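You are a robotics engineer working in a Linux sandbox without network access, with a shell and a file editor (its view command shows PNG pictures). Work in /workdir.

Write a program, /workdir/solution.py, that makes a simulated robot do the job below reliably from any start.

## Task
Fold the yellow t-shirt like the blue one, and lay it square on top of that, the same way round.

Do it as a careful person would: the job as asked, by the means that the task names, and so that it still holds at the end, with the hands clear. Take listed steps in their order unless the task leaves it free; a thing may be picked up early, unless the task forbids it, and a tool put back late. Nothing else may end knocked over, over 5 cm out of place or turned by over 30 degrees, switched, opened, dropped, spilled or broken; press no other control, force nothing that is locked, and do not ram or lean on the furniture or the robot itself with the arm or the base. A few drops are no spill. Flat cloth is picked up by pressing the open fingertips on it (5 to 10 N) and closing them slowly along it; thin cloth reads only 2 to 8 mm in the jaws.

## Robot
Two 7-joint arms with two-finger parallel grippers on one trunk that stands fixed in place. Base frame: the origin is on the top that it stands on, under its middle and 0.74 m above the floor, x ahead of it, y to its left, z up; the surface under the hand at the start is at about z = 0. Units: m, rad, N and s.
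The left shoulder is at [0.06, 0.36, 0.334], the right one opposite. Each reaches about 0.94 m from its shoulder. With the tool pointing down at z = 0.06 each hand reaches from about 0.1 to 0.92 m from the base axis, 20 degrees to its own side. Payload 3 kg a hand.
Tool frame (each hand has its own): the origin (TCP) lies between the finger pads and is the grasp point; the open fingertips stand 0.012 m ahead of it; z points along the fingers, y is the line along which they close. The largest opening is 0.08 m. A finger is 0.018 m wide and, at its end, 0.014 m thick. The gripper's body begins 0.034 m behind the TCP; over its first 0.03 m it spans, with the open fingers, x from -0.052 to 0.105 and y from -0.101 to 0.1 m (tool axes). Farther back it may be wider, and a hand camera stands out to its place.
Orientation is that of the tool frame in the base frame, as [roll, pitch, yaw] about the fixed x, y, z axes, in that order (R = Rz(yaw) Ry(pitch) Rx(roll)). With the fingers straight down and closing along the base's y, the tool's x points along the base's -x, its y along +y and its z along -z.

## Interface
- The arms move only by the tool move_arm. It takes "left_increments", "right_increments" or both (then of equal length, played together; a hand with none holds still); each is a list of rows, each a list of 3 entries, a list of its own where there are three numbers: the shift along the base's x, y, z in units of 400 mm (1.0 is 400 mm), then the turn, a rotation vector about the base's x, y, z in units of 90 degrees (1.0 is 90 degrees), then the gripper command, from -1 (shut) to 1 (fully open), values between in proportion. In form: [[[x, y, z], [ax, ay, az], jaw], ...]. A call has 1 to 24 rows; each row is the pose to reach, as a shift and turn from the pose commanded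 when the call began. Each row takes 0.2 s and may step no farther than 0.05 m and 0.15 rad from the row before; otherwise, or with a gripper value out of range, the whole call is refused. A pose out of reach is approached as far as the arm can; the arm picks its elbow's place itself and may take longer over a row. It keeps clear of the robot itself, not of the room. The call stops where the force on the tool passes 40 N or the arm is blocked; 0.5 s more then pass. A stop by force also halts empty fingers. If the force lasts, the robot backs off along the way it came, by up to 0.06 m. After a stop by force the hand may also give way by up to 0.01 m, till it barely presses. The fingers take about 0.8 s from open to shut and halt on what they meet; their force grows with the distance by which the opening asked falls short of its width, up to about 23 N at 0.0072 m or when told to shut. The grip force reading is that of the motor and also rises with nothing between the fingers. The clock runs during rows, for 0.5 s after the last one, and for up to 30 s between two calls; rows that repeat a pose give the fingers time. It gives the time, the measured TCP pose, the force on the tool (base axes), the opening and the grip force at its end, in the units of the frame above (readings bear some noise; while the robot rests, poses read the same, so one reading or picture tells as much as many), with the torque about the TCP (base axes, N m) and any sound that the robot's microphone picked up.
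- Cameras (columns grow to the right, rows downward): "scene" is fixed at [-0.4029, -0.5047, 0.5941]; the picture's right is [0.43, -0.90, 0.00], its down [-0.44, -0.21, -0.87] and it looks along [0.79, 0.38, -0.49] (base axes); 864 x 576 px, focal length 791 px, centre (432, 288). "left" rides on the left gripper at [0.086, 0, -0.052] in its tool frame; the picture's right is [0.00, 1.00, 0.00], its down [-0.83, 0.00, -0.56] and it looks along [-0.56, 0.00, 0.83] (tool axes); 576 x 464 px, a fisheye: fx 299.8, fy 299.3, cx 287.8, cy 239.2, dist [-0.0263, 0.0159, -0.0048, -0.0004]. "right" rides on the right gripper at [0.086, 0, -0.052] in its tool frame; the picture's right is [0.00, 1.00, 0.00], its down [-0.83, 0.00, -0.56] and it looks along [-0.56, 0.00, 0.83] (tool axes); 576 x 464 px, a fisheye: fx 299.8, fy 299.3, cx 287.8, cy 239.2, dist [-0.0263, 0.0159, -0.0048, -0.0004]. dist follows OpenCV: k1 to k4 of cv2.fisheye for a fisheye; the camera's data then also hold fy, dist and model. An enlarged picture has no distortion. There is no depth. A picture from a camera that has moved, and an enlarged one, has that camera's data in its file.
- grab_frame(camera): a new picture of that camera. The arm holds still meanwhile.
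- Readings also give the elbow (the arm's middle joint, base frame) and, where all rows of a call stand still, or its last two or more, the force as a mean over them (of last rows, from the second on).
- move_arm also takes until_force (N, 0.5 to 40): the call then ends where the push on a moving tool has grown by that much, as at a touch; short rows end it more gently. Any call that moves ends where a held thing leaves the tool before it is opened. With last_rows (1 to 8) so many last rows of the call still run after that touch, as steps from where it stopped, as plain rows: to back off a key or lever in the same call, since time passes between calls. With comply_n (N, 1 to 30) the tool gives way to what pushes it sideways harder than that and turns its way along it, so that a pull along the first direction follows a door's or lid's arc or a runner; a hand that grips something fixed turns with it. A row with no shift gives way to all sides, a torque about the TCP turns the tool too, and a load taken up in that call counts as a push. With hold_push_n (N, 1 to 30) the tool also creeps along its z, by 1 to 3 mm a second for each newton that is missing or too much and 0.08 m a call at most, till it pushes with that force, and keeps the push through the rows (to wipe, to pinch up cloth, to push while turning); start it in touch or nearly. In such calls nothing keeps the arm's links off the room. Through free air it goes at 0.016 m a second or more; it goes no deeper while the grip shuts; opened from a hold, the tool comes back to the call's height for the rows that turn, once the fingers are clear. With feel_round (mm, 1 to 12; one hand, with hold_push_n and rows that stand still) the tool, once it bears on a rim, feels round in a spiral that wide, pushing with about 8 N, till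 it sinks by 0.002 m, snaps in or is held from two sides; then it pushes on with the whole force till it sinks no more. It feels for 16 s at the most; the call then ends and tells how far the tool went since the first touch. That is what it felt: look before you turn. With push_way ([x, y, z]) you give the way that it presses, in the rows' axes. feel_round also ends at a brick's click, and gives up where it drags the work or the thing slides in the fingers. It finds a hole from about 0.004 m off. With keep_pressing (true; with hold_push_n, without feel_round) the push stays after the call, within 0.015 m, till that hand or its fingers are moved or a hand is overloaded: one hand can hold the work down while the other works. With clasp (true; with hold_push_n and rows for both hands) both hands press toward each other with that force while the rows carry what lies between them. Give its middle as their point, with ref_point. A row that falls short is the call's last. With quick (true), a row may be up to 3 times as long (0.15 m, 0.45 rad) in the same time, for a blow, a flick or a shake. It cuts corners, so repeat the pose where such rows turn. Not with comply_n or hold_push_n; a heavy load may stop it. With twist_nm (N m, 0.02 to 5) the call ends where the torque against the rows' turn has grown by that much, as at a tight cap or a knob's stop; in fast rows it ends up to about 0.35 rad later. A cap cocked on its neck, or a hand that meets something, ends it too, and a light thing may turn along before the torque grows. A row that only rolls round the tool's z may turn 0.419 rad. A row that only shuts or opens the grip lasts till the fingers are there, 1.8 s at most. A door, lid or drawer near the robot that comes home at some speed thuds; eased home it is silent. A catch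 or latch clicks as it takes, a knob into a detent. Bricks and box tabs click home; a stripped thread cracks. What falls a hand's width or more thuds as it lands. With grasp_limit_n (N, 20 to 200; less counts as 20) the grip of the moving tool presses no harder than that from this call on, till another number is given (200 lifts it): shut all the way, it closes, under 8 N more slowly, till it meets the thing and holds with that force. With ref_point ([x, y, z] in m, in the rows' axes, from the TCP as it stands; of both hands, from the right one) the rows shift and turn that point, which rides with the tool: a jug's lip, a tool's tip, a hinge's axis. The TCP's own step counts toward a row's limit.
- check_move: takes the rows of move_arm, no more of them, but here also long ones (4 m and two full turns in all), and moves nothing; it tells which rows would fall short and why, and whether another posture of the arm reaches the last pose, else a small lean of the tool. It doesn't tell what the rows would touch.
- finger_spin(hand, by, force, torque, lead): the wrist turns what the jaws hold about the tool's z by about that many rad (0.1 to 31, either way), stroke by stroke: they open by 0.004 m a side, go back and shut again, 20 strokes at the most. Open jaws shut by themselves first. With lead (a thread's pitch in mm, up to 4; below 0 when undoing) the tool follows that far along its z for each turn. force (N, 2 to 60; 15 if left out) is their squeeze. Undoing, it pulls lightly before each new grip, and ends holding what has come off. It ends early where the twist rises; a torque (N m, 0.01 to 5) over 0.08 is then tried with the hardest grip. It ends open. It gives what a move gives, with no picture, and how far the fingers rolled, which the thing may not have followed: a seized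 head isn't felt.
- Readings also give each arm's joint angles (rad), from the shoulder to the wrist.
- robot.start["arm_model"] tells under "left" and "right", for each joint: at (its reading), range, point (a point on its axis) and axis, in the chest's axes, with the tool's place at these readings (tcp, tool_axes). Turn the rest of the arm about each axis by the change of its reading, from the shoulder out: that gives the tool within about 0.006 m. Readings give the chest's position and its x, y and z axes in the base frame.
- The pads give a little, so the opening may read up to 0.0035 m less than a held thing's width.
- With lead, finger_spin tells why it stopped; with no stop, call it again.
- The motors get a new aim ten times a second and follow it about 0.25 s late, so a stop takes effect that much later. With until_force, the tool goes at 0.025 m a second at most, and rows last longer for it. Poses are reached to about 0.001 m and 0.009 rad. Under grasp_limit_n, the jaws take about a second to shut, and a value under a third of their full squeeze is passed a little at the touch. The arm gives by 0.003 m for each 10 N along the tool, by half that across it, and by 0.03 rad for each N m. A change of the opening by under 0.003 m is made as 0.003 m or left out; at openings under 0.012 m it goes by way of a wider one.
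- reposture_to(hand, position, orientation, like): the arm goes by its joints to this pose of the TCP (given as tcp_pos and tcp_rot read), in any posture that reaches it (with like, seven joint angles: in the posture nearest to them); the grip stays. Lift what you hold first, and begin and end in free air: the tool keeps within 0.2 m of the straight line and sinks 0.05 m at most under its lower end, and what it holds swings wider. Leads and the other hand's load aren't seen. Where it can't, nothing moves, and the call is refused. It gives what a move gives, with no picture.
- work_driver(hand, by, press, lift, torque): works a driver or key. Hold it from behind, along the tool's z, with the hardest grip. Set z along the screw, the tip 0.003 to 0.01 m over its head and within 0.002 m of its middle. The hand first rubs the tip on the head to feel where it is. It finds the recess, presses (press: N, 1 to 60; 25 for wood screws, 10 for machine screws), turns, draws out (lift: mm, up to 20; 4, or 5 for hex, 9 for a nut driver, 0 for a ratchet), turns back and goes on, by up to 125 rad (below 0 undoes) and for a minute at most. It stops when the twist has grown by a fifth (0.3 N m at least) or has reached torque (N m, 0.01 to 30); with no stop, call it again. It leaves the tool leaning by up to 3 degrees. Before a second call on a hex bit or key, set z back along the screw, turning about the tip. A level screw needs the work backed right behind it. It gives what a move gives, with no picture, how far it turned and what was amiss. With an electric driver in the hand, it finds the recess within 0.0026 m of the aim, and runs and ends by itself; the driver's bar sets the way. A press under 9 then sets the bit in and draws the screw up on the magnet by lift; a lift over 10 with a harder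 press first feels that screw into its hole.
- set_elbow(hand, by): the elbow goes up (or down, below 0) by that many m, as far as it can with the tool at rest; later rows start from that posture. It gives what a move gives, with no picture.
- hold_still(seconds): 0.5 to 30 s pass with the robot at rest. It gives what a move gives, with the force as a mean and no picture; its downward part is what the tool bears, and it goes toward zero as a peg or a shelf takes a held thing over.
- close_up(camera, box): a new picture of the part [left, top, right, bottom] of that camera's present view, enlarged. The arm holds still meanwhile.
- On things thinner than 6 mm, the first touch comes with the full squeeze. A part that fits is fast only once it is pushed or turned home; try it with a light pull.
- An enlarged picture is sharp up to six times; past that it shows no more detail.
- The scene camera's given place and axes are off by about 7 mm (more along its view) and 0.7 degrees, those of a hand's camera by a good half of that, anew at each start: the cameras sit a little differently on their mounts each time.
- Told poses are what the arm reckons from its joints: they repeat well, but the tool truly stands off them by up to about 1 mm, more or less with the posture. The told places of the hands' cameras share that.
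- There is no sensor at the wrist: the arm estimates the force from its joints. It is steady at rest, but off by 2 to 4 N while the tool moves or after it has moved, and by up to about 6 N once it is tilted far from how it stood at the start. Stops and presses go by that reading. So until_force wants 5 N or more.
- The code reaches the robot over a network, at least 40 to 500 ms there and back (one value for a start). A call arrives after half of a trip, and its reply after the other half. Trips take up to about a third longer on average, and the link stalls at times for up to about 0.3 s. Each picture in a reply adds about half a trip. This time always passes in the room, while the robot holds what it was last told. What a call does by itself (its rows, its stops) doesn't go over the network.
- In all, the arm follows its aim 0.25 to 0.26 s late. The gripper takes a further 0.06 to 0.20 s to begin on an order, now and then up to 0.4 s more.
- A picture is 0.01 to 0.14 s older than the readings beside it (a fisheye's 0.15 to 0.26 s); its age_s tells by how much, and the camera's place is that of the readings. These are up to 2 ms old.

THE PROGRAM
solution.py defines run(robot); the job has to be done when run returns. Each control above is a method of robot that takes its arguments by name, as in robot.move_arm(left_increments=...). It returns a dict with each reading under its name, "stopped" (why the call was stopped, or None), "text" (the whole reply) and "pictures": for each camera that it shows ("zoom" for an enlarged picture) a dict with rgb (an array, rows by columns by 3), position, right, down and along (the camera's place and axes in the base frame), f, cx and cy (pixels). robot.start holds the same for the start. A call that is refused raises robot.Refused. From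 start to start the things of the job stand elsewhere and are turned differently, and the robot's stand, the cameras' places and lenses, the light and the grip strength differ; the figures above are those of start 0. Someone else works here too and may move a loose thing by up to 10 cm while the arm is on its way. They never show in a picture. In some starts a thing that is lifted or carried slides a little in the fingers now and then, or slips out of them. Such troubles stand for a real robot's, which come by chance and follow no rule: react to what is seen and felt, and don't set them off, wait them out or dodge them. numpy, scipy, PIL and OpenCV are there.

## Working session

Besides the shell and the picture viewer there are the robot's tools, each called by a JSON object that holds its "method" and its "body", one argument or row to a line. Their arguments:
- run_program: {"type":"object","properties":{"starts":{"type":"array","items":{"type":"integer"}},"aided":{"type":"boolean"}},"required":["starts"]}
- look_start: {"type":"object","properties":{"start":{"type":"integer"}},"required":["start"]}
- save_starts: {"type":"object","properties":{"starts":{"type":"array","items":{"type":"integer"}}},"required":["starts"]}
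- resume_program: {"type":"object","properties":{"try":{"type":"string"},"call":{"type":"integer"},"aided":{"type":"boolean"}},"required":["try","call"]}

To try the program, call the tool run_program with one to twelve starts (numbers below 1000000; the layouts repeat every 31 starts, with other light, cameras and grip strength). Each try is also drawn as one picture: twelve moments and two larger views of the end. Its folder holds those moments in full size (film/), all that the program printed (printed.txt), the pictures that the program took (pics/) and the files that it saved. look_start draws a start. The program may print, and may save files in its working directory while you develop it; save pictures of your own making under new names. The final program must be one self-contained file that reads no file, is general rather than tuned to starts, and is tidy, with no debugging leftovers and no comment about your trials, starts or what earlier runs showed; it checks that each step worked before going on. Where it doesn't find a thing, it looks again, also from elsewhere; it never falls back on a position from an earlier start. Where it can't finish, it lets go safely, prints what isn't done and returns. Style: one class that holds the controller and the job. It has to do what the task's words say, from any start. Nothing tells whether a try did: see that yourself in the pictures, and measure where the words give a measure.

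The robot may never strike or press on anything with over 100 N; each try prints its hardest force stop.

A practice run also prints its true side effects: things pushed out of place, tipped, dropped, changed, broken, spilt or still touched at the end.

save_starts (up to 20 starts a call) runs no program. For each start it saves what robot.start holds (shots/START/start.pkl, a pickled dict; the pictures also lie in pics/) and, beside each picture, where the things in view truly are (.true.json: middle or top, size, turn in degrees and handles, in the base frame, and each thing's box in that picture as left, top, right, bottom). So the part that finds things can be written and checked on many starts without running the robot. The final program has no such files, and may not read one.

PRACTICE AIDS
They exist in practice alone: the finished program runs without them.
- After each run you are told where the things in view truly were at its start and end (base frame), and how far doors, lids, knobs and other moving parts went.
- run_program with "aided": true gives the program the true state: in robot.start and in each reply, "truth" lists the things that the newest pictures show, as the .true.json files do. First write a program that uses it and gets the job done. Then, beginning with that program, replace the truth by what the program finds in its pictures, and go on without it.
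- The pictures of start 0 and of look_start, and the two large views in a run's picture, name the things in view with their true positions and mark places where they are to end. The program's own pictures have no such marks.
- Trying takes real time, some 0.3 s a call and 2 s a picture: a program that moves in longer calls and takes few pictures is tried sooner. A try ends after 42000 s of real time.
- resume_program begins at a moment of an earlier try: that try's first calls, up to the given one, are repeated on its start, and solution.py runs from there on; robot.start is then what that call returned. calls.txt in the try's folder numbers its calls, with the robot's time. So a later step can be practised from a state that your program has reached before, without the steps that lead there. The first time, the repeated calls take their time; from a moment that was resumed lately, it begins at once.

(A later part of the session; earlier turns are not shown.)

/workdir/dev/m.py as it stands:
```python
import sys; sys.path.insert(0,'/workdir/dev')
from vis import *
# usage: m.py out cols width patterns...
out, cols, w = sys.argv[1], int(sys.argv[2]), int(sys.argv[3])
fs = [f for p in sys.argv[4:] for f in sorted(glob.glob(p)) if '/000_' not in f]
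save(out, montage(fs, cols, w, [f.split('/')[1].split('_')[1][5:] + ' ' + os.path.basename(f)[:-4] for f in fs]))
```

View /workdir/tmp/a.png

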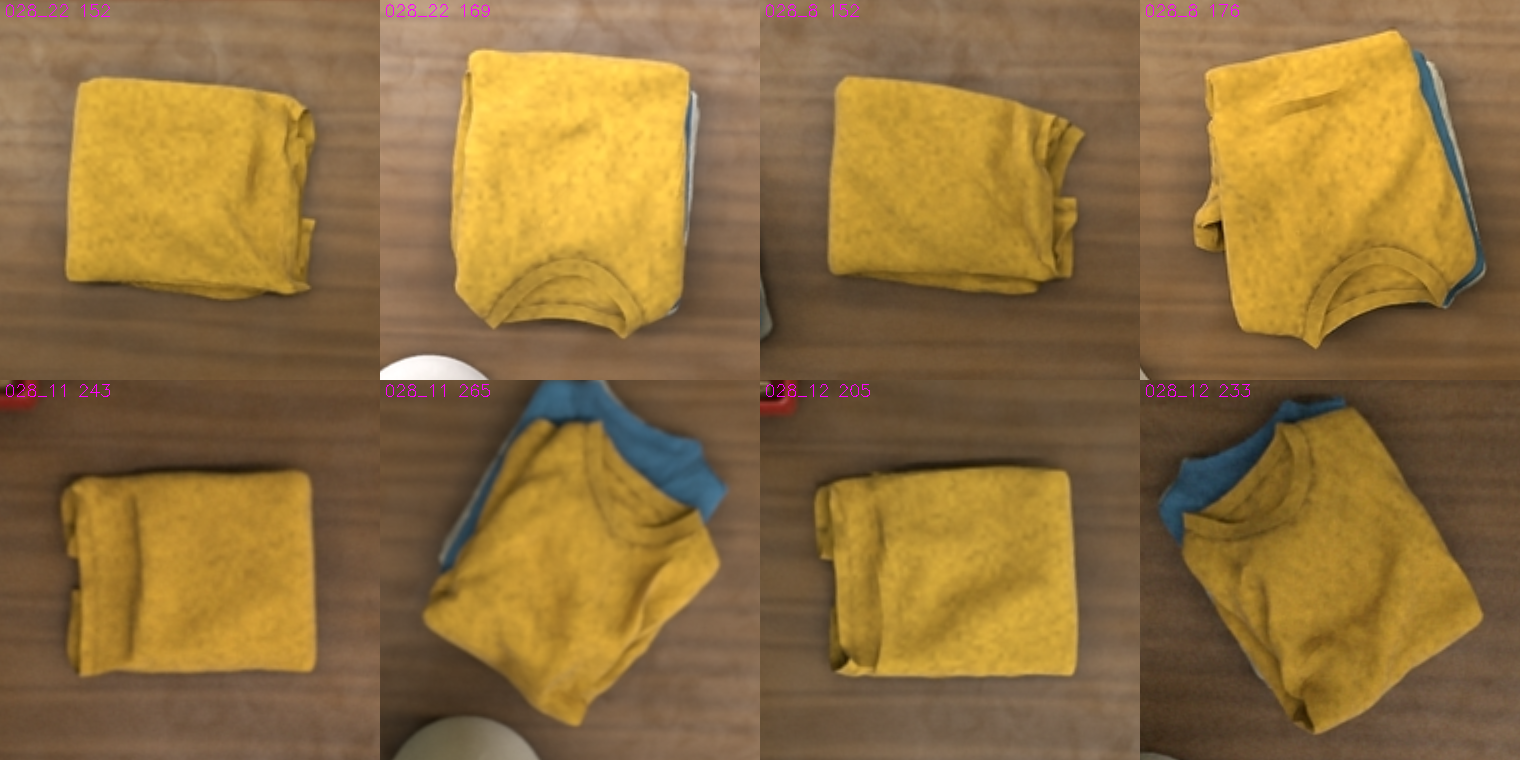

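View /workdir/tmp/b.png

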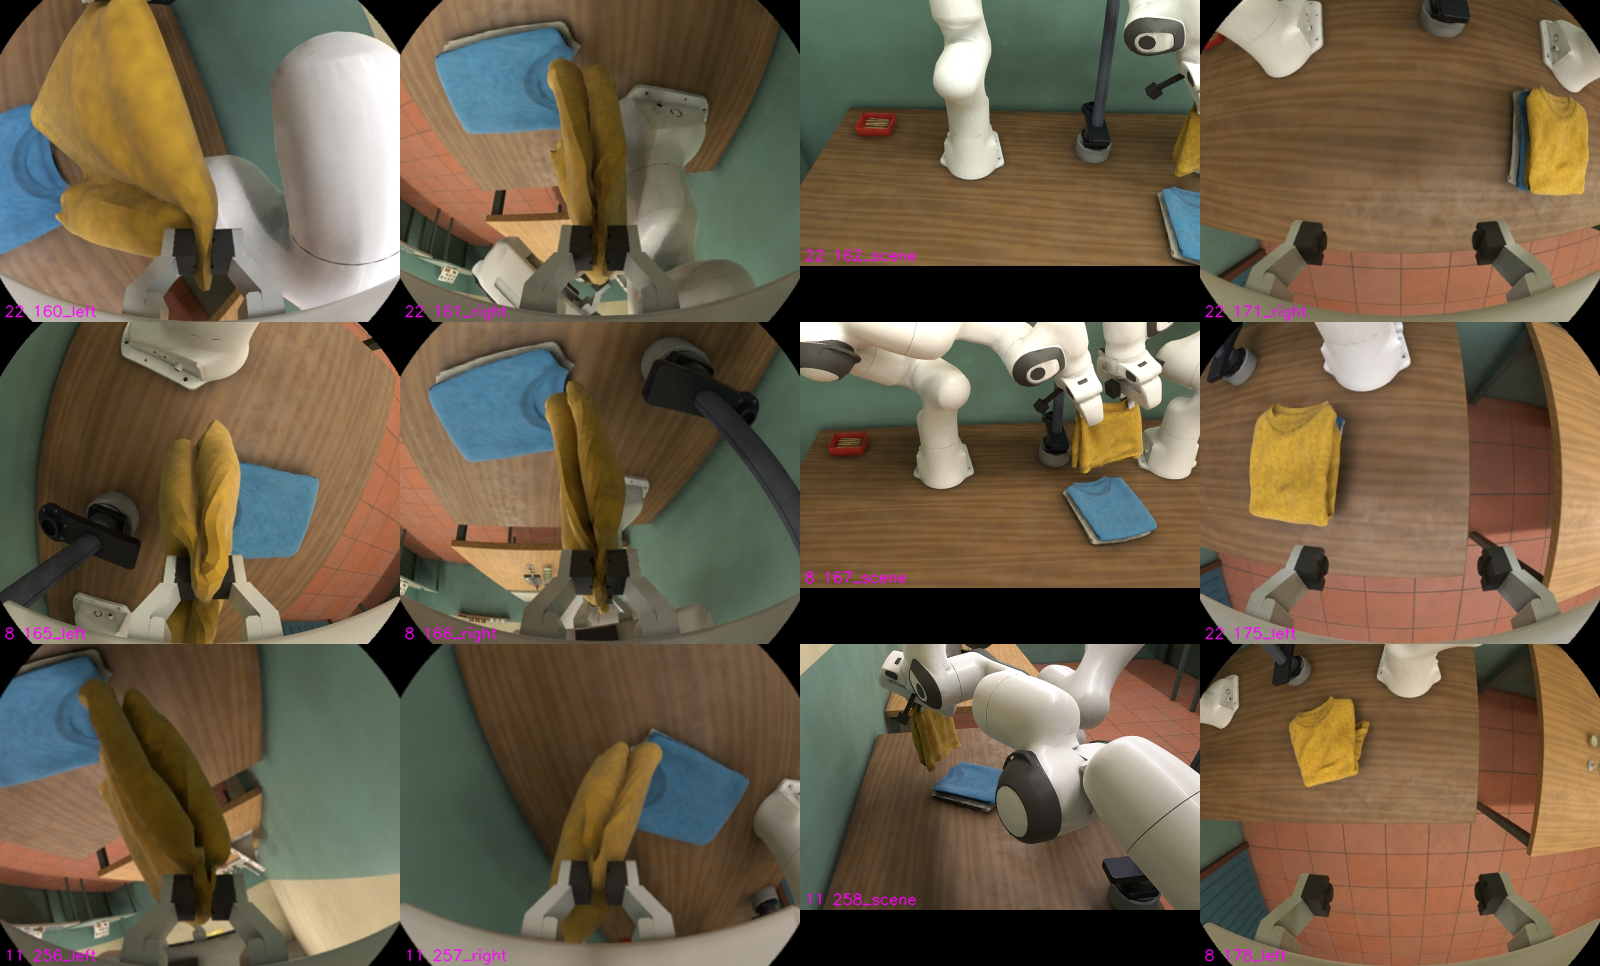

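```bash
cd /workdir; for s in 8 22 11 12; do echo == $s; awk '/ fold cuff/{f=1} f' runs/028_start$s/log.txt | grep "cross\|pinched\|strip\|packet" | sed 's/ F\[[^]]*\]//g; s/ q=\[[^]]*\]//g' | cut -c1-250; done; python dev/m.py tmp/a.png 4 400 'runs/028_start8/v09*' 'runs/028_start8/v1[12]*' 'runs/028_start8/v15*' 'runs/028_start22/v09*' 'runs/028_start22/v1[12]*' 'runs/028_start22/v15*' 'runs/028_start11/v15*' 'runs/028_start11/v1[78]*' 'runs/028_start11/v21*' 'runs/028_start12/v12*' 'runs/028_start12/v1[45]*' 'runs/028_start12/v18*'
```

```text
== 8
 230.3  1079 pinched l:[ 0.447 -0.197  0.015 -1.606 -0.007  0.005] w=0.0042 r:[ 0.433 -0.52   0.015 -1.603  0.012 -0.004] w=0.0023
 240.7  1131 <right> cross -0.017 [[0.305, -0.162, 0.008], [0.345, -0.19, 0.018], [0.255, -0.491, 0.022], [0.348, -0.504, 0.016]] neck [0.295, -0.582, 0.002] open 0.46 top 0.041 rect  
 240.7  1132 strip box=[ 0.296 -0.375 -1.673  0.424  0.16 ] over=0.007
 259.6  1175 pinched l:[ 0.252 -0.179  0.018 -0.068 -0.11  -0.114] w=0.0036 r:[ 0.373 -0.191  0.019  2.866 -0.405  0.115] w=0.0032
 264.3  1211 <left> cross -0.006 [[0.31, -0.06, 0.206], [0.34, -0.086, 0.17], [0.264, -0.162, 0.022], [0.357, -0.176, 0.016]] neck [0.303, -0.253, 0.002] open 0.26 top 0.209 rect [[0.407, -0.037], [0.235, -0.039], [0.216, -0.233], [0.349, -0.275]] 
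 264.3  1213 <right> cross -0.006 [[0.31, -0.06, 0.206], [0.34, -0.082, 0.17], [0.264, -0.162, 0.022], [0.357, -0.176, 0.016]] neck [0.303, -0.253, 0.002] open 0.26 top 0.209 rect [[0.407, -0.037], [0.234, -0.038], [0.216, -0.233], [0.349, -0.275]] 
 283.3  1312 <left> cross -0.0 [[0.281, -0.27, 0.008], [0.306, -0.231, 0.013], [0.259, -0.176, 0.019], [0.354, -0.182, 0.013]] neck [0.3, -0.258, 0.002] open 0.24 top 0.042 rect  
 291.1  1321 packet box=[ 0.294 -0.165 -1.683  0.204  0.167] over=0.008 fill=0.999
 341.1  1486 pinched l:[ 0.372 -0.099  0.023 -3.196 -0.49   0.117] w=0.0087 r:[ 0.238 -0.082  0.018 -0.152 -0.089 -0.112] w=0.0074
 349.2  1577 <left> cross 0.004 [[0.135, 0.069, 0.078], [0.108, 0.205, 0.11], [0.133, 0.12, 0.121], [0.094, 0.142, 0.159]] neck [0.101, 0.097, 0.081] open 0.1 top 0.298 rect [[0.152, 0.007], [0.131, 0.216], [0.078, 0.186], [0.137, 0.009]] 
 349.2  1579 <right> cross 0.003 [[0.142, 0.07, 0.078], [0.115, 0.206, 0.11], [0.141, 0.121, 0.122], [0.099, 0.143, 0.159]] neck [0.112, 0.099, 0.081] open 0.1 top 0.298 rect [[0.18, 0.044], [0.13, 0.223], [0.085, 0.188], [0.141, 0.009]] 
 349.2  1581 <scene> cross 0.003 [[0.152, 0.073, 0.079], [0.119, 0.208, 0.11], [0.142, 0.122, 0.123], [0.102, 0.144, 0.158]] neck [0.119, 0.102, 0.081] open 0.1 top 0.298 rect [[0.189, 0.046], [0.134, 0.224], [0.089, 0.188], [0.141, 0.01]] 
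 370.2  1698 <left> cross 0.004 [[0.172, 0.068, 0.048], [0.211, 0.238, 0.005], [0.212, 0.138, 0.051], [0.211, 0.159, 0.058]] neck [0.157, 0.094, 0.043] open 0.3 top 0.08 rect [[0.382, 0.074], [0.349, 0.224], [0.142, 0.201], [0.191, 0.012]] 
 370.2  1699 packet box=[ 0.263  0.132 -2.893  0.216  0.186] over=0.021 fill=1.008
== 22
 253.6  1252 pinched l:[ 0.453 -0.199  0.015 -1.622 -0.002 -0.002] w=0.0027 r:[ 0.435 -0.512  0.015 -1.625 -0.007  0.006] w=0.002
 264.2  1298 <right> cross -0.025 [[0.301, -0.162, 0.008], [0.361, -0.177, 0.014], [0.257, -0.487, 0.02], [0.35, -0.509, 0.009]] neck [0.294, -0.583, 0.002] open 0.47 top 0.035 rect  
 264.2  1299 strip box=[ 0.299 -0.376 -1.684  0.42   0.165] over=0.006
 280.2  1328 pinched l:[ 0.254 -0.182  0.018 -0.093 -0.127 -0.117] w=0.0039 r:[ 0.383 -0.196  0.019  2.866 -0.351  0.11 ] w=0.0027
 285.0  1361 <left> cross -0.013 [[0.307, -0.045, 0.203], [0.38, -0.058, 0.202], [0.299, -0.125, 0.021], [0.393, -0.147, 0.009]] neck [0.338, -0.222, 0.002] open 0.26 top 0.206 rect [[0.429, -0.007], [0.265, 0.002], [0.256, -0.2], [0.385, -0.241]] 
 301.0  1412 <left> cross 0.001 [[0.302, -0.234, 0.007], [0.378, -0.235, 0.009], [0.297, -0.131, 0.018], [0.393, -0.149, 0.008]] neck [0.341, -0.223, 0.002] open 0.25 top 0.039 rect  
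 306.9  1419 packet box=[ 0.335 -0.13  -1.645  0.202  0.176] over=0.006 fill=1.016
 347.8  1518 pinched l:[ 0.414 -0.06   0.022  0.013  0.737 -0.11 ] w=0.0078 r:[ 0.274 -0.048  0.019  0.046 -0.167 -0.112] w=0.0074
 356.0  1606 <left> cross 0.004 [[0.159, 0.215, 0.074], [0.175, 0.304, 0.088], [0.148, 0.217, 0.161], [0.144, 0.304, 0.161]] neck [0.125, 0.267, 0.079] open 0.09 top 0.289 rect [[0.204, 0.313], [0.138, 0.334], [0.129, 0.169], [0.189, 0.176]] 
 356.0  1608 <right> cross 0.004 [[0.16, 0.215, 0.074], [0.175, 0.304, 0.088], [0.148, 0.217, 0.161], [0.144, 0.303, 0.161]] neck [0.124, 0.268, 0.079] open 0.08 top 0.289 rect [[0.204, 0.312], [0.138, 0.334], [0.129, 0.169], [0.188, 0.176]] 
 356.0  1610 <scene> cross 0.003 [[0.15, 0.215, 0.074], [0.174, 0.304, 0.088], [0.145, 0.217, 0.161], [0.144, 0.303, 0.161]] neck [0.126, 0.265, 0.079] open 0.09 top 0.289 rect [[0.204, 0.312], [0.138, 0.334], [0.123, 0.172], [0.179, 0.175]] 
 370.7  1695 <left> cross 0.002 [[0.192, 0.209, 0.053], [0.196, 0.313, 0.044], [0.261, 0.2, 0.061], [0.247, 0.285, 0.07]] neck [0.174, 0.247, 0.045] open 0.27 top 0.081 rect [[0.388, 0.31], [0.164, 0.299], [0.18, 0.159], [0.371, 0.144]] 
 370.7  1695 packet box=[0.279 0.242 3.093 0.213 0.18 ] over=0.008 fill=1.009
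== 11
 442.7  2184 pinched l:[ 0.55   0.128  0.016 -2.044  0.241  0.001] w=0.0038 r:[ 0.484 -0.173  0.015  1.559  0.    -0.001] w=0.0032
 459.4  2261 <left> cross -0.028 [[0.396, -0.19, 0.008], [0.33, -0.172, 0.007], [0.4, 0.155, 0.017], [0.302, 0.13, 0.02]] neck [0.368, 0.236, 0.002] open 0.47 top 0.042 rect  
 459.4  2262 strip box=[0.35  0.034 1.589 0.424 0.167] over=0.005
 499.1  2334 pinched l:[ 0.423 -0.152  0.019 -2.962 -0.508 -0.105] w=0.0032 r:[ 0.286 -0.154  0.017  0.045  0.086  0.103] w=0.0038
 503.1  2364 <left> cross -0.012 [[0.394, 0.06, 0.193], [0.324, 0.067, 0.201], [0.401, 0.155, 0.016], [0.303, 0.13, 0.02]] neck [0.368, 0.236, 0.002] open 0.25 top 0.206 rect [[0.268, 0.031], [0.435, 0.024], [0.415, 0.245], [0.282, 0.234]] 
 522.4  2417 <left> cross 0.001 [[0.395, 0.262, 0.006], [0.327, 0.252, 0.014], [0.402, 0.164, 0.013], [0.304, 0.137, 0.015]] neck [0.37, 0.239, 0.002] open 0.25 top 0.042 rect  
 529.8  2424 packet box=[0.352 0.158 1.606 0.209 0.171] over=0.006 fill=1.016
 578.9  2557 pinched l:[ 0.424  0.079  0.02  -3.076 -0.342 -0.109] w=0.0088 r:[ 0.289  0.075  0.018  0.098 -0.16   0.114] w=0.0088
 588.7  2657 <left> cross 0.005 [[0.433, -0.459, 0.086], [0.372, -0.557, 0.086], [0.444, -0.502, 0.164], [0.382, -0.568, 0.185]] neck [0.441, -0.527, 0.09] open 0.09 top 0.299 rect [[0.331, -0.578], [0.394, -0.604], [0.47, -0.491], [0.42, -0.435]] 
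 588.7  2659 <right> cross 0.005 [[0.433, -0.458, 0.087], [0.375, -0.56, 0.086], [0.443, -0.501, 0.164], [0.381, -0.567, 0.185]] neck [0.44, -0.526, 0.09] open 0.09 top 0.299 rect [[0.33, -0.579], [0.393, -0.603], [0.469, -0.49], [0.418, -0.433]] 
 588.7  2661 <scene> cross 0.005 [[0.434, -0.459, 0.087], [0.374, -0.559, 0.086], [0.444, -0.502, 0.164], [0.382, -0.568, 0.185]] neck [0.441, -0.527, 0.091] open 0.09 top 0.299 rect [[0.332, -0.579], [0.394, -0.603], [0.47, -0.491], [0.424, -0.433]]
 612.0  2811 <right> cross 0.003 [[0.382, -0.441, 0.049], [0.287, -0.541, 0.043], [0.318, -0.447, 0.065], [0.221, -0.486, 0.055]] neck [0.346, -0.507, 0.044] open 0.25 top 0.083 rect [[0.14, -0.46], [0.274, -0.572], [0.387, -0.431], [0.224, -0.336]] 
 612.0  2811 packet box=[ 0.257 -0.451 -0.651  0.194  0.166] over=0.014 fill=1.025
== 12
 358.6  1912 pinched l:[ 0.566  0.122  0.017 -2.085  0.385  0.006] w=0.0035 r:[ 0.513 -0.174  0.014  1.575 -0.002  0.   ] w=0.0027
 369.3  1956 <left> cross -0.031 [[0.411, -0.191, 0.007], [0.335, -0.174, 0.009], [0.411, 0.168, 0.012], [0.321, 0.128, 0.023]] neck [0.367, 0.23, 0.002] open 0.5 top 0.035 rect  
 369.3  1957 strip box=[0.367 0.026 1.608 0.424 0.176] over=0.004
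 390.5  2007 pinched l:[ 0.448 -0.158  0.019 -3.05  -0.398 -0.114] w=0.0035 r:[ 0.304 -0.162  0.017 -0.006  0.018  0.109] w=0.0035
 393.9  2032 <left> cross -0.014 [[0.409, 0.037, 0.196], [0.333, 0.045, 0.191], [0.411, 0.168, 0.012], [0.32, 0.125, 0.022]] neck [0.367, 0.23, 0.002] open 0.27 top 0.207 rect [[0.277, 0.225], [0.275, 0.025], [0.445, 0.017], [0.442, 0.226]] 
 414.9  2115 <left> cross 0.002 [[0.397, 0.269, 0.002], [0.321, 0.252, 0.012], [0.411, 0.171, 0.006], [0.313, 0.132, 0.018]] neck [0.368, 0.234, 0.002] open 0.27 top 0.041 rect  
 421.1  2122 packet box=[0.363 0.153 1.619 0.211 0.178] over=0.009 fill=1.018
 468.8  2239 pinched l:[ 0.44   0.075  0.02  -3.076 -0.096 -0.107] w=0.007 r:[ 0.294  0.07   0.019  0.096 -0.215  0.116] w=0.0074
 477.6  2324 <left> cross 0.003 [[0.38, -0.409, 0.098], [0.439, -0.465, 0.1], [0.418, -0.4, 0.16], [0.452, -0.481, 0.195]] neck [0.437, -0.42, 0.1] open 0.08 top 0.31 rect [[0.342, -0.409], [0.456, -0.519], [0.49, -0.512], [0.394, -0.372]] 
 477.6  2327 <right> cross 0.003 [[0.38, -0.407, 0.098], [0.435, -0.467, 0.1], [0.417, -0.399, 0.16], [0.451, -0.481, 0.195]] neck [0.436, -0.419, 0.099] open 0.08 top 0.31 rect [[0.343, -0.408], [0.432, -0.519], [0.489, -0.512], [0.394, -0.372]] 
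 477.6  2329 <scene> cross 0.003 [[0.382, -0.407, 0.098], [0.439, -0.465, 0.1], [0.418, -0.399, 0.16], [0.452, -0.481, 0.195]] neck [0.437, -0.419, 0.1] open 0.08 top 0.31 rect [[0.344, -0.408], [0.456, -0.519], [0.49, -0.512], [0.394, -0.372]] 
 498.2  2448 <left> cross 0.002 [[0.326, -0.44, 0.043], [0.38, -0.504, 0.043], [0.309, -0.471, 0.068], [0.314, -0.563, 0.051]] neck [0.367, -0.453, 0.043] open 0.27 top 0.09 rect [[0.167, -0.511], [0.258, -0.648], [0.427, -0.543], [0.34, -0.408]] 
 503.9  2454 packet box=[ 0.296 -0.525  2.172  0.192  0.219] over=0.017 fill=1.014
```

View /workdir/tmp/a.png

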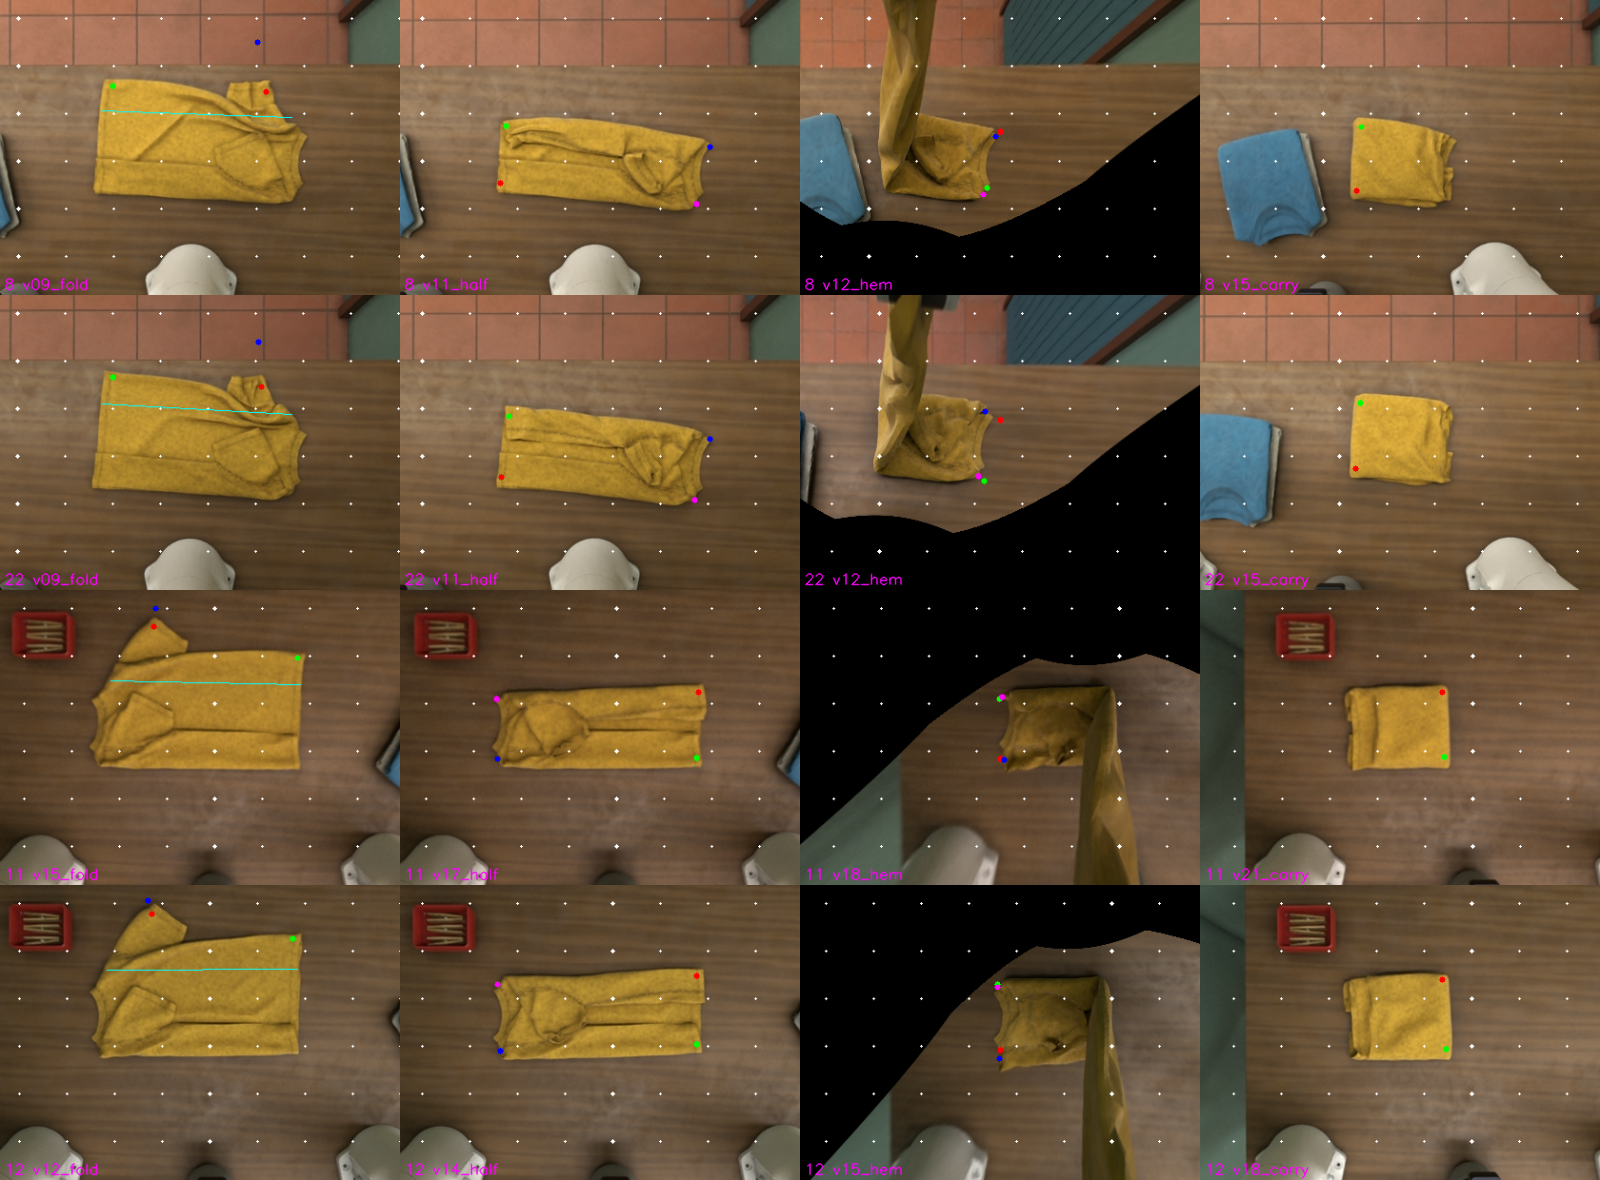

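```bash
cd /workdir; wc -l src/*.py; cat src/00_head.py src/10_arm.py
```

```text
  122 src/00_head.py
  203 src/10_arm.py
  110 src/20_sight.py
  131 src/25_shirt.py
  248 src/30_cloth.py
  414 src/40_job.py
 1228 total
"""Shake out a crumpled t-shirt, fold it like the blue one and lay it on that pile."""
from collections import namedtuple
from itertools import product

import cv2
import numpy as np
from scipy import ndimage
from scipy.optimize import least_squares
from scipy.spatial.transform import Rotation

HANDS = ("left", "right")
SIDE = {"left": 1.0, "right": -1.0}
OTHER = {"left": "right", "right": "left"}

# The right arm with all joints at zero, from its shoulder; the left one is its mirror image.
SHOULDER = np.array([0.06, -0.36, 0.334])
JOINT_POINTS = np.array([[0, 0, 0], [0, 0, 0], [0, 0, 0.316], [0.0825, 0, 0.316], [0, 0, 0.7], [0, 0, 0.7],
                         [-0.088, 0, 0.907]])
JOINT_LOW = np.array([-2.7, -1.6, -2.0, 0.75, -2.7, -0.4, -3.5])
JOINT_HIGH = np.array([2.7, 1.6, 2.0, 2.93, 2.7, 3.0, 1.95])
# Balls that cover an arm: the joint that carries each, its offset from that joint's point, its radius.
BALLS = np.array([
    [0, 0, 0, -0.27, 0.09], [0, 0, 0, -0.13, 0.065], [0, 0, 0.065, 0, 0.065], [0, 0, -0.065, 0, 0.065],
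    [1, 0, 0, 0.11, 0.075], [1, 0, 0, 0.21, 0.062], [2, 0.0825, 0.06, 0, 0.062], [2, 0.0825, -0.06, 0, 0.062],
    [3, -0.0825, 0, 0.09, 0.062], [4, 0, 0, -0.2, 0.068], [4, 0, 0, -0.1, 0.085], [4, 0, 0.075, -0.01, 0.052],
    [4, 0, -0.075, -0.01, 0.052], [5, 0, 0, 0, 0.055], [5, -0.088, 0, -0.015, 0.055], [6, 0, 0, -0.135, 0.06],
    [6, 0, 0.068, -0.067, 0.04], [6, 0, -0.068, -0.067, 0.04], [6, -0.012, 0, -0.06, 0.042],
    [6, 0.086, 0, -0.056, 0.033], [6, 0, 0, -0.012, 0.024]])
TRUNK_BALLS, WRIST_BALLS, HAND_BALLS = slice(0, 5), slice(11, None), slice(16, 20)
MAST = np.array([-0.04, 0.0])
TIP = 0.012
FINGERS_DOWN = np.diag([-1.0, 1.0, -1.0])

# How dearly a hand's yaw, tilt and roll may depart from those asked.
LOOSE, HOLDING, PINCHING, AIMING = (0.1, 0.4, 0.4), (1.5, 1.0, 1.0), (2.0, 2.6, 60.0), (2.0, 10.0, 10.0)

# The grid of all top views, and the heights of the floor and of the pile's top.
CELL = 0.002
MAP = np.stack(np.meshgrid(np.arange(0.0, 0.72, CELL), np.arange(-1.0, 1.0, CELL), indexing="ij"), 2)
FLOOR, PILE_TOP = -0.74, 0.04

# The flat shirt, as depth below the collar's tips and distance from the middle line.
LENGTH = 0.425
COLLAR = np.array([[0.014, 0.06], [0.0, 0.051], [0.012, 0.0], [0.0, -0.051], [0.014, -0.06]])
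SHOULDER_SEAM, ARMPIT = np.array([0.043, 0.135]), np.array([0.183, 0.15])
SLEEVE_EDGES = np.array([[0.015, 0.042], [0.072, 0.1]])
NECKLINE = ((0.062, 0.045), (0.079, 0.059))

# The folded shirt's width between the creases at its collar end and at its hem.
WIDTHS = (0.18, 0.176)

# A folded shirt, with the heading of its collar end; a flat one, with the axes of its depth and side as rows of frame.
Box = namedtuple("Box", "middle heading length width")
Lie = namedtuple("Lie", "collar frame shape corners error")
# Where cloth is laid: the middle of the hands that lay it, the heading in which it trails, and how awkward that is.
Spot = namedtuple("Spot", "middle heading cost")
# A pinch: where, the line along which the jaws close, their gap, the height under the cloth, whether the finger at
# the back of that line keeps its place, the roll that sets the other finger lower, and the least that it must catch.
Grip = namedtuple("Grip", "place out gap level anchored roll least", defaults=(0.0, True, 0.0, 0.0008))


def unit(v):
    v = np.asarray(v, float)
    return v / (np.linalg.norm(v) + 1e-12)


def heading(v):
    return float(np.arctan2(v[1], v[0]))


def along(angle):
    return np.array([np.cos(angle), np.sin(angle)])


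def left_of(v):
    return v[..., ::-1] * [-1, 1]


def axes_of(angle):
    """The matrix that turns level vectors by that angle."""
    return np.column_stack([along(angle), along(angle + np.pi / 2)])


def wrap(angle):
    return (angle + np.pi) % (2 * np.pi) - np.pi


def tool_axes(angles):
    """The tool's axes for yaw, tilt (about the closing line) and roll; all zero is fingers down, camera behind."""
    angles = np.asarray(angles, float)
    turns = Rotation.from_euler("ZYX", angles.reshape(-1, 3)).as_matrix()
    return (turns @ FINGERS_DOWN).reshape(angles.shape + (3,))


class Trouble(Exception):
    """A step did not go as meant; it is tried again from a fresh look."""


class Mess(Trouble):
    """The shirt is not in the shape that a step needs; it has to be shaken out anew."""


class NoWay(Trouble):
    """A planned move is not safe, and nothing has moved."""


class ShirtFolder:
    """The controller of both arms and the job. A pose is x, y, z, yaw, tilt, roll and the jaws' opening."""

    def __init__(self, robot):
        self.robot = robot
        self.state = robot.start
        self.pose = {}
        self.opening = {h: 0.08 for h in HANDS}
        self.walls = np.array([-0.21, 0.62, -0.56, 0.56])
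        self.room = np.ones(MAP.shape[:2])
        self.table = self.pile = self.shirt_at = self.collar = None
        self.chance = np.random.default_rng(0)
        self.read(robot.start)

    def trace(self, *words, **things):
        pass

    # ------------------------------------------------------------------ moving

    def read(self, reply):
        """Take over a reply's readings, with each yaw counted as the wrist has wound it."""
        self.state = reply
        for h in HANDS:
            place, joints = np.array(reply[h + "_tcp_pos"], float), reply[h + "_joint angles"]
            axes = Rotation.from_euler("xyz", reply[h + "_tcp_rot"]).as_matrix()
            angles = Rotation.from_matrix(axes @ FINGERS_DOWN).as_euler("ZYX")
            wound = heading(place[:2] - self.shoulder(h)) + SIDE[h] * joints[6]
            angles[0] = wound + wrap(angles[0] - wound)
            self.pose[h] = np.r_[place, angles, self.opening[h]]
        return reply

    @staticmethod
    def shoulder(hand):
        return SHOULDER[:2] * [1, -SIDE[hand]]

    def send(self, rows, **options):
        """One call of move_arm through the poses rows[hand]."""
        for h, poses in rows.items():
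            shifts = (poses[:, :3] - self.pose[h][:3]) / 0.4
            turns = Rotation.from_matrix(tool_axes(poses[:, 3:6]) @ tool_axes(self.pose[h][3:6]).T).as_rotvec()
            jaws = np.clip(poses[:, 6] / 0.04 - 1, -1, 1)
            options[h + "_increments"] = [[s.tolist(), (t / (np.pi / 2)).tolist(), float(j)]
                                          for s, t, j in zip(shifts, turns, jaws)]
            self.opening[h] = float(poses[-1, 6])
        return self.read(self.robot.move_arm(**options))

    def follow(self, route, step=0.045):
        """Move through the poses route[hand], both hands in step; step is the way per row, for each leg."""
        chains = {h: np.vstack([self.pose[h], poses]) for h, poses in route.items()}
        legs = np.abs(np.diff(np.stack(list(chains.values())), axis=1))
        counts = np.maximum(np.linalg.norm(legs[..., :3], axis=2) / step, legs[..., 3:6].sum(2) / 0.14).max(0)
        rows = {h: self.spread(chain, np.ceil(counts + 1e-6).astype(int)) for h, chain in chains.items()}
        total = len(next(iter(rows.values())))
        for part in np.array_split(np.arange(total), -(-total // 24)):
            reply = self.send({h: poses[part] for h, poses in rows.items()})
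            if reply["stopped"]:
                raise Trouble(reply["stopped"])
            if any(np.linalg.norm(self.pose[h][:3] - rows[h][part[-1], :3]) > 0.02 for h in rows):
                self.trace("short", [line for line in reply["text"].splitlines() if "reach" in line])
                raise Trouble("a hand fell short of its way")

    @staticmethod
    def spread(chain, counts):
        """The poses along a chain (second last axis) with counts[i] steps on leg i."""
        legs = np.repeat(np.arange(len(counts)), counts)
        share = np.concatenate([np.arange(1, n + 1) / n for n in counts])[:, None]
        return chain[..., legs, :] * (1 - share) + chain[..., legs + 1, :] * share

    # ---------------------------------------------------------------- planning

    @staticmethod
    def links(joints):
        """Each joint's point and axes for a batch of right-arm postures; the last point is the TCP."""
        x, y, z = (np.tile(axis, (len(joints), 1)) for axis in np.eye(3))
        point, points, frames = np.tile(SHOULDER, (len(joints), 1)), [], []
        for i, (dx, _, dz) in enumerate(np.diff(JOINT_POINTS, axis=0, prepend=0)):
            point = point + dx * x + dz * z
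            c, s = np.cos(joints[:, i:i + 1]), np.sin(joints[:, i:i + 1])
            if i % 2:
                x, z = c * x - s * z, s * x + c * z
            else:
                x, y = c * x + s * y, c * y - s * x
            points.append(point)
            frames.append(np.stack([x, y, z], 2))
        return np.stack(points, 1), np.stack(frames, 1)

    def foresee(self, hand, poses):
        """The joints, the balls and the tool's lag as the arm follows each of a batch of ways by least motion."""
        flip = -SIDE[hand]
        places, axes = poses[..., :3] * [1, flip, 1], tool_axes(poses[..., 3:6] * [flip, 1, flip])
        joints = np.tile(self.state[hand + "_joint angles"], (len(poses), 1))
        points, frames = self.links(joints)
        carrier, way = BALLS[:, 0].astype(int), []
        for i in range(poses.shape[1]):
            hinges = frames[:, np.arange(7), :, [2, 1, 2, 1, 2, 1, 2]].swapaxes(0, 1)
            slope = np.concatenate([np.cross(hinges, points[:, 6:] - points), hinges], 2)
            turn = axes[:, i] @ frames[:, 6].swapaxes(1, 2)
            twist = (turn - turn.swapaxes(1, 2))[:, [2, 0, 1], [1, 2, 0]] / 2
            miss = np.concatenate([places[:, i] - points[:, 6], twist], 1)[..., None]
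            joints = joints + (slope @ np.linalg.solve(slope.swapaxes(1, 2) @ slope + 2e-4 * np.eye(6), miss))[..., 0]
            points, frames = self.links(joints)
            balls = points[:, carrier] + (frames[:, carrier] * BALLS[:, None, 1:4]).sum(3)
            way.append((joints, balls * [1, flip, 1], np.linalg.norm(places[:, i] - points[:, 6], axis=1)))
        return [np.stack(part, 1) for part in zip(*way)]

    def faults(self, ways):
        """How far, in metres, each step of a batch of ways comes within the margins of each kind of danger."""
        def gaps(a, b, radii_a, radii_b):
            squares = (a * a).sum(3)[..., None] + (b * b).sum(3)[..., None, :] - 2 * a @ b.swapaxes(2, 3)
            return (np.sqrt(np.abs(squares)) - radii_b).min(3) - radii_a

        radii, found, bodies = BALLS[:, 4], [], []
        for h in HANDS:
            if h not in ways:
                bodies.append(self.foresee(h, self.pose[h][None, None])[1])
                continue
            joints, balls, lag = self.foresee(h, ways[h])
            x, y, z = np.moveaxis(balls, 3, 0)
            ground = np.maximum(0, PILE_TOP - self.room_at(balls[..., :2]))
            ground += 0.025 * (self.room_at(ways[h][..., None, :2]) == 0)
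            room = np.minimum.reduce([x - self.walls[0], self.walls[1] - x, y - self.walls[2], self.walls[3] - y])
            found += [0.15 * np.maximum(JOINT_LOW - joints, joints - JOINT_HIGH), lag[..., None] - 0.006,
                      2 * (radii + 0.006 - room)[..., 4:], radii + 0.055 - np.hypot(x - MAST[0], y - MAST[1]),
                      radii + 0.075 - np.linalg.norm(balls - [0, 0, 0.06], axis=3),
                      np.maximum(radii + 0.008 - z, radii + ground - z)[..., HAND_BALLS],
                      0.025 - gaps(balls[:, :, WRIST_BALLS], balls[:, :, TRUNK_BALLS], radii[WRIST_BALLS],
                                   radii[TRUNK_BALLS])]
            bodies.append(balls)
        found.append(1.5 * (0.025 - gaps(*bodies, radii, radii)))
        return np.stack([np.linalg.norm(np.maximum(f, 0), axis=2) for f in found], 2)

    def leanings(self, route, weights):
        """First guesses at the hands' turns: none, wrists drawn back into easy reach, and wrists leaning apart too."""
        guesses = np.zeros((3,) + weights.shape)
        for i, (h, poses) in enumerate(route.items()):
            arm = poses[:, :2] - self.shoulder(h)
            radius = np.linalg.norm(arm, axis=1, keepdims=True)
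            span = np.hypot(radius - 0.088, poses[:, 2:3] - 0.127)
            gap = poses[:, :2] - route.get(OTHER[h], poses)[:, :2]
            reaching = arm / radius * (np.clip(span, 0.27, 0.68) - span) / 0.2
            parting = 2 * gap * (np.linalg.norm(gap, axis=1, keepdims=True) < 0.22)
            for guess, lean in zip(guesses[1:], (reaching, reaching + parting)):
                ahead = along(poses[:, 3]).T
                guess[i, :, 1] = 1.2 * (lean * ahead).sum(1)
                guess[i, :, 2] = -(lean * left_of(ahead)).sum(1) * (weights[i, :, 2] < 20)
        return guesses

    def ease(self, route, stiffness, rounds, scatter=False):
        """Turn the hands of a route as little as keeps the arms clear; gives route, cost and worst fault."""
        hands = list(route)
        chains = np.stack([np.vstack([self.pose[h], route[h]]) for h in hands])
        legs = np.abs(np.diff(chains, axis=1))
        lengths = np.linalg.norm(legs[..., :3], axis=2)
        counts = np.ceil(np.maximum(lengths / 0.05, legs[..., 3:6].sum(2) / 0.25).max(0) + 1e-6).astype(int)
        weights = np.array([stiffness[h] for h in hands], float)
        steady = 0.08 / (lengths[:, 1:, None] + 0.02)
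        present = self.faults({h: self.pose[h][None, None] for h in hands})

        def errors(turns):
            tried = np.repeat(chains[None], len(turns), 0)
            tried[:, :, 1:, 3:6] += turns
            faults = self.faults({h: self.spread(tried[:, i], counts) for i, h in enumerate(hands)})
            faults = np.maximum(faults - present * 0.7 ** np.arange(faults.shape[1])[:, None], 0)
            parts = (turns * weights, np.diff(turns, axis=2) * steady, 80 * faults)
            return np.concatenate([p.reshape(len(turns), -1) for p in parts], 1), faults.max((1, 2)), tried

        def best_of(options):
            found = errors(options)
            best = np.argmin((found[0] ** 2).sum(1))
            return options[best], *(part[best] for part in found)

        def random_turns(count):
            knots = self.chance.normal(0, 0.35, (count, len(hands), 4, 3)) * self.chance.random((count, len(hands), 1, 1))
            return ndimage.zoom(knots, (1, 1, weights.shape[1] / 4, 1), order=1) * (weights < 20)

        guesses = self.leanings(route, weights)
        turns, error, worst, tried = best_of(np.repeat(guesses, 30, 0) + 1.5 * random_turns(90) if scatter else guesses)
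        nudges = 0.02 * np.eye(turns.size).reshape((-1,) + turns.shape)
        stuck = False
        for _ in range(rounds):
            if worst < 0.001 and not turns.any() or stuck and worst < 0.008:
                break
            if stuck:
                moves = random_turns(120)
            else:
                slope = (errors(turns + nudges)[0] - error) / 0.02
                moves = np.array([np.linalg.solve(slope @ slope.T + damping * np.eye(turns.size), -slope @ error)
                                  for damping in (0.01, 0.3, 2, 10, 60, 400)])
            before = error @ error
            moves = np.clip(moves, -0.5, 0.5).reshape((-1,) + turns.shape)
            turns, error, worst, tried = best_of(np.concatenate([turns[None], turns + moves]))
            stuck = error @ error > 0.98 * before or error @ error > 0.9 * before and worst > 0.02 and not stuck
        return {h: tried[i, 1:] for i, h in enumerate(hands)}, error @ error + 0.004 * counts.sum() + (worst / 0.006) ** 2, worst

    def plan(self, route, stiffness, detour, patience):
        """The cost and the best form of a route; with a detour to its start, the hands may be turned by half turns."""
        route = {h: np.array(poses, float) for h, poses in route.items()}
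        choices = []
        for h, poses in route.items():
            arm = np.arctan2(*(poses[:, :2] - self.shoulder(h)).T[::-1])
            middle = np.mean(arm - poses[:, 3]) - 0.78 * SIDE[h]
            choices.append(sorted(np.pi * np.arange(-6, 7), key=lambda turn: abs(turn - middle))[:2] if detour else [0.0])
        variants = [{h: poses * [1, 1, 1, 1, np.cos(turn), np.cos(turn), 1] + turn * np.eye(7)[3]
                     for (h, poses), turn in zip(route.items(), choice)} for choice in product(*choices)]
        if detour:
            variants = [{h: np.vstack([self.between(h, self.pose[h], poses[0]), poses]) for h, poses in variant.items()}
                        for variant in variants]
        if len(variants) > 2:
            variants.sort(key=lambda variant: self.ease(variant, stiffness, 3)[1])
        eased, totals = [], np.zeros(len(variants))
        for attempt in range(patience * len(variants)):
            i = attempt if attempt < len(variants) else self.chance.choice(np.argsort(totals)[:2 + attempt % 3])
            eased.append(self.ease(variants[i], stiffness, 18, scatter=attempt >= len(variants)))
            totals[i] = min(totals[i] or np.inf, eased[-1][1])
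            best, cost, worst = min(eased, key=lambda found: found[1])
            if attempt >= detour and worst < 0.009 and (patience == 1 or cost < 9 + 0.3 * attempt):
                break
        self.trace("plan", cost=cost, worst=worst)
        return (cost if worst < 0.02 else np.inf), best
```

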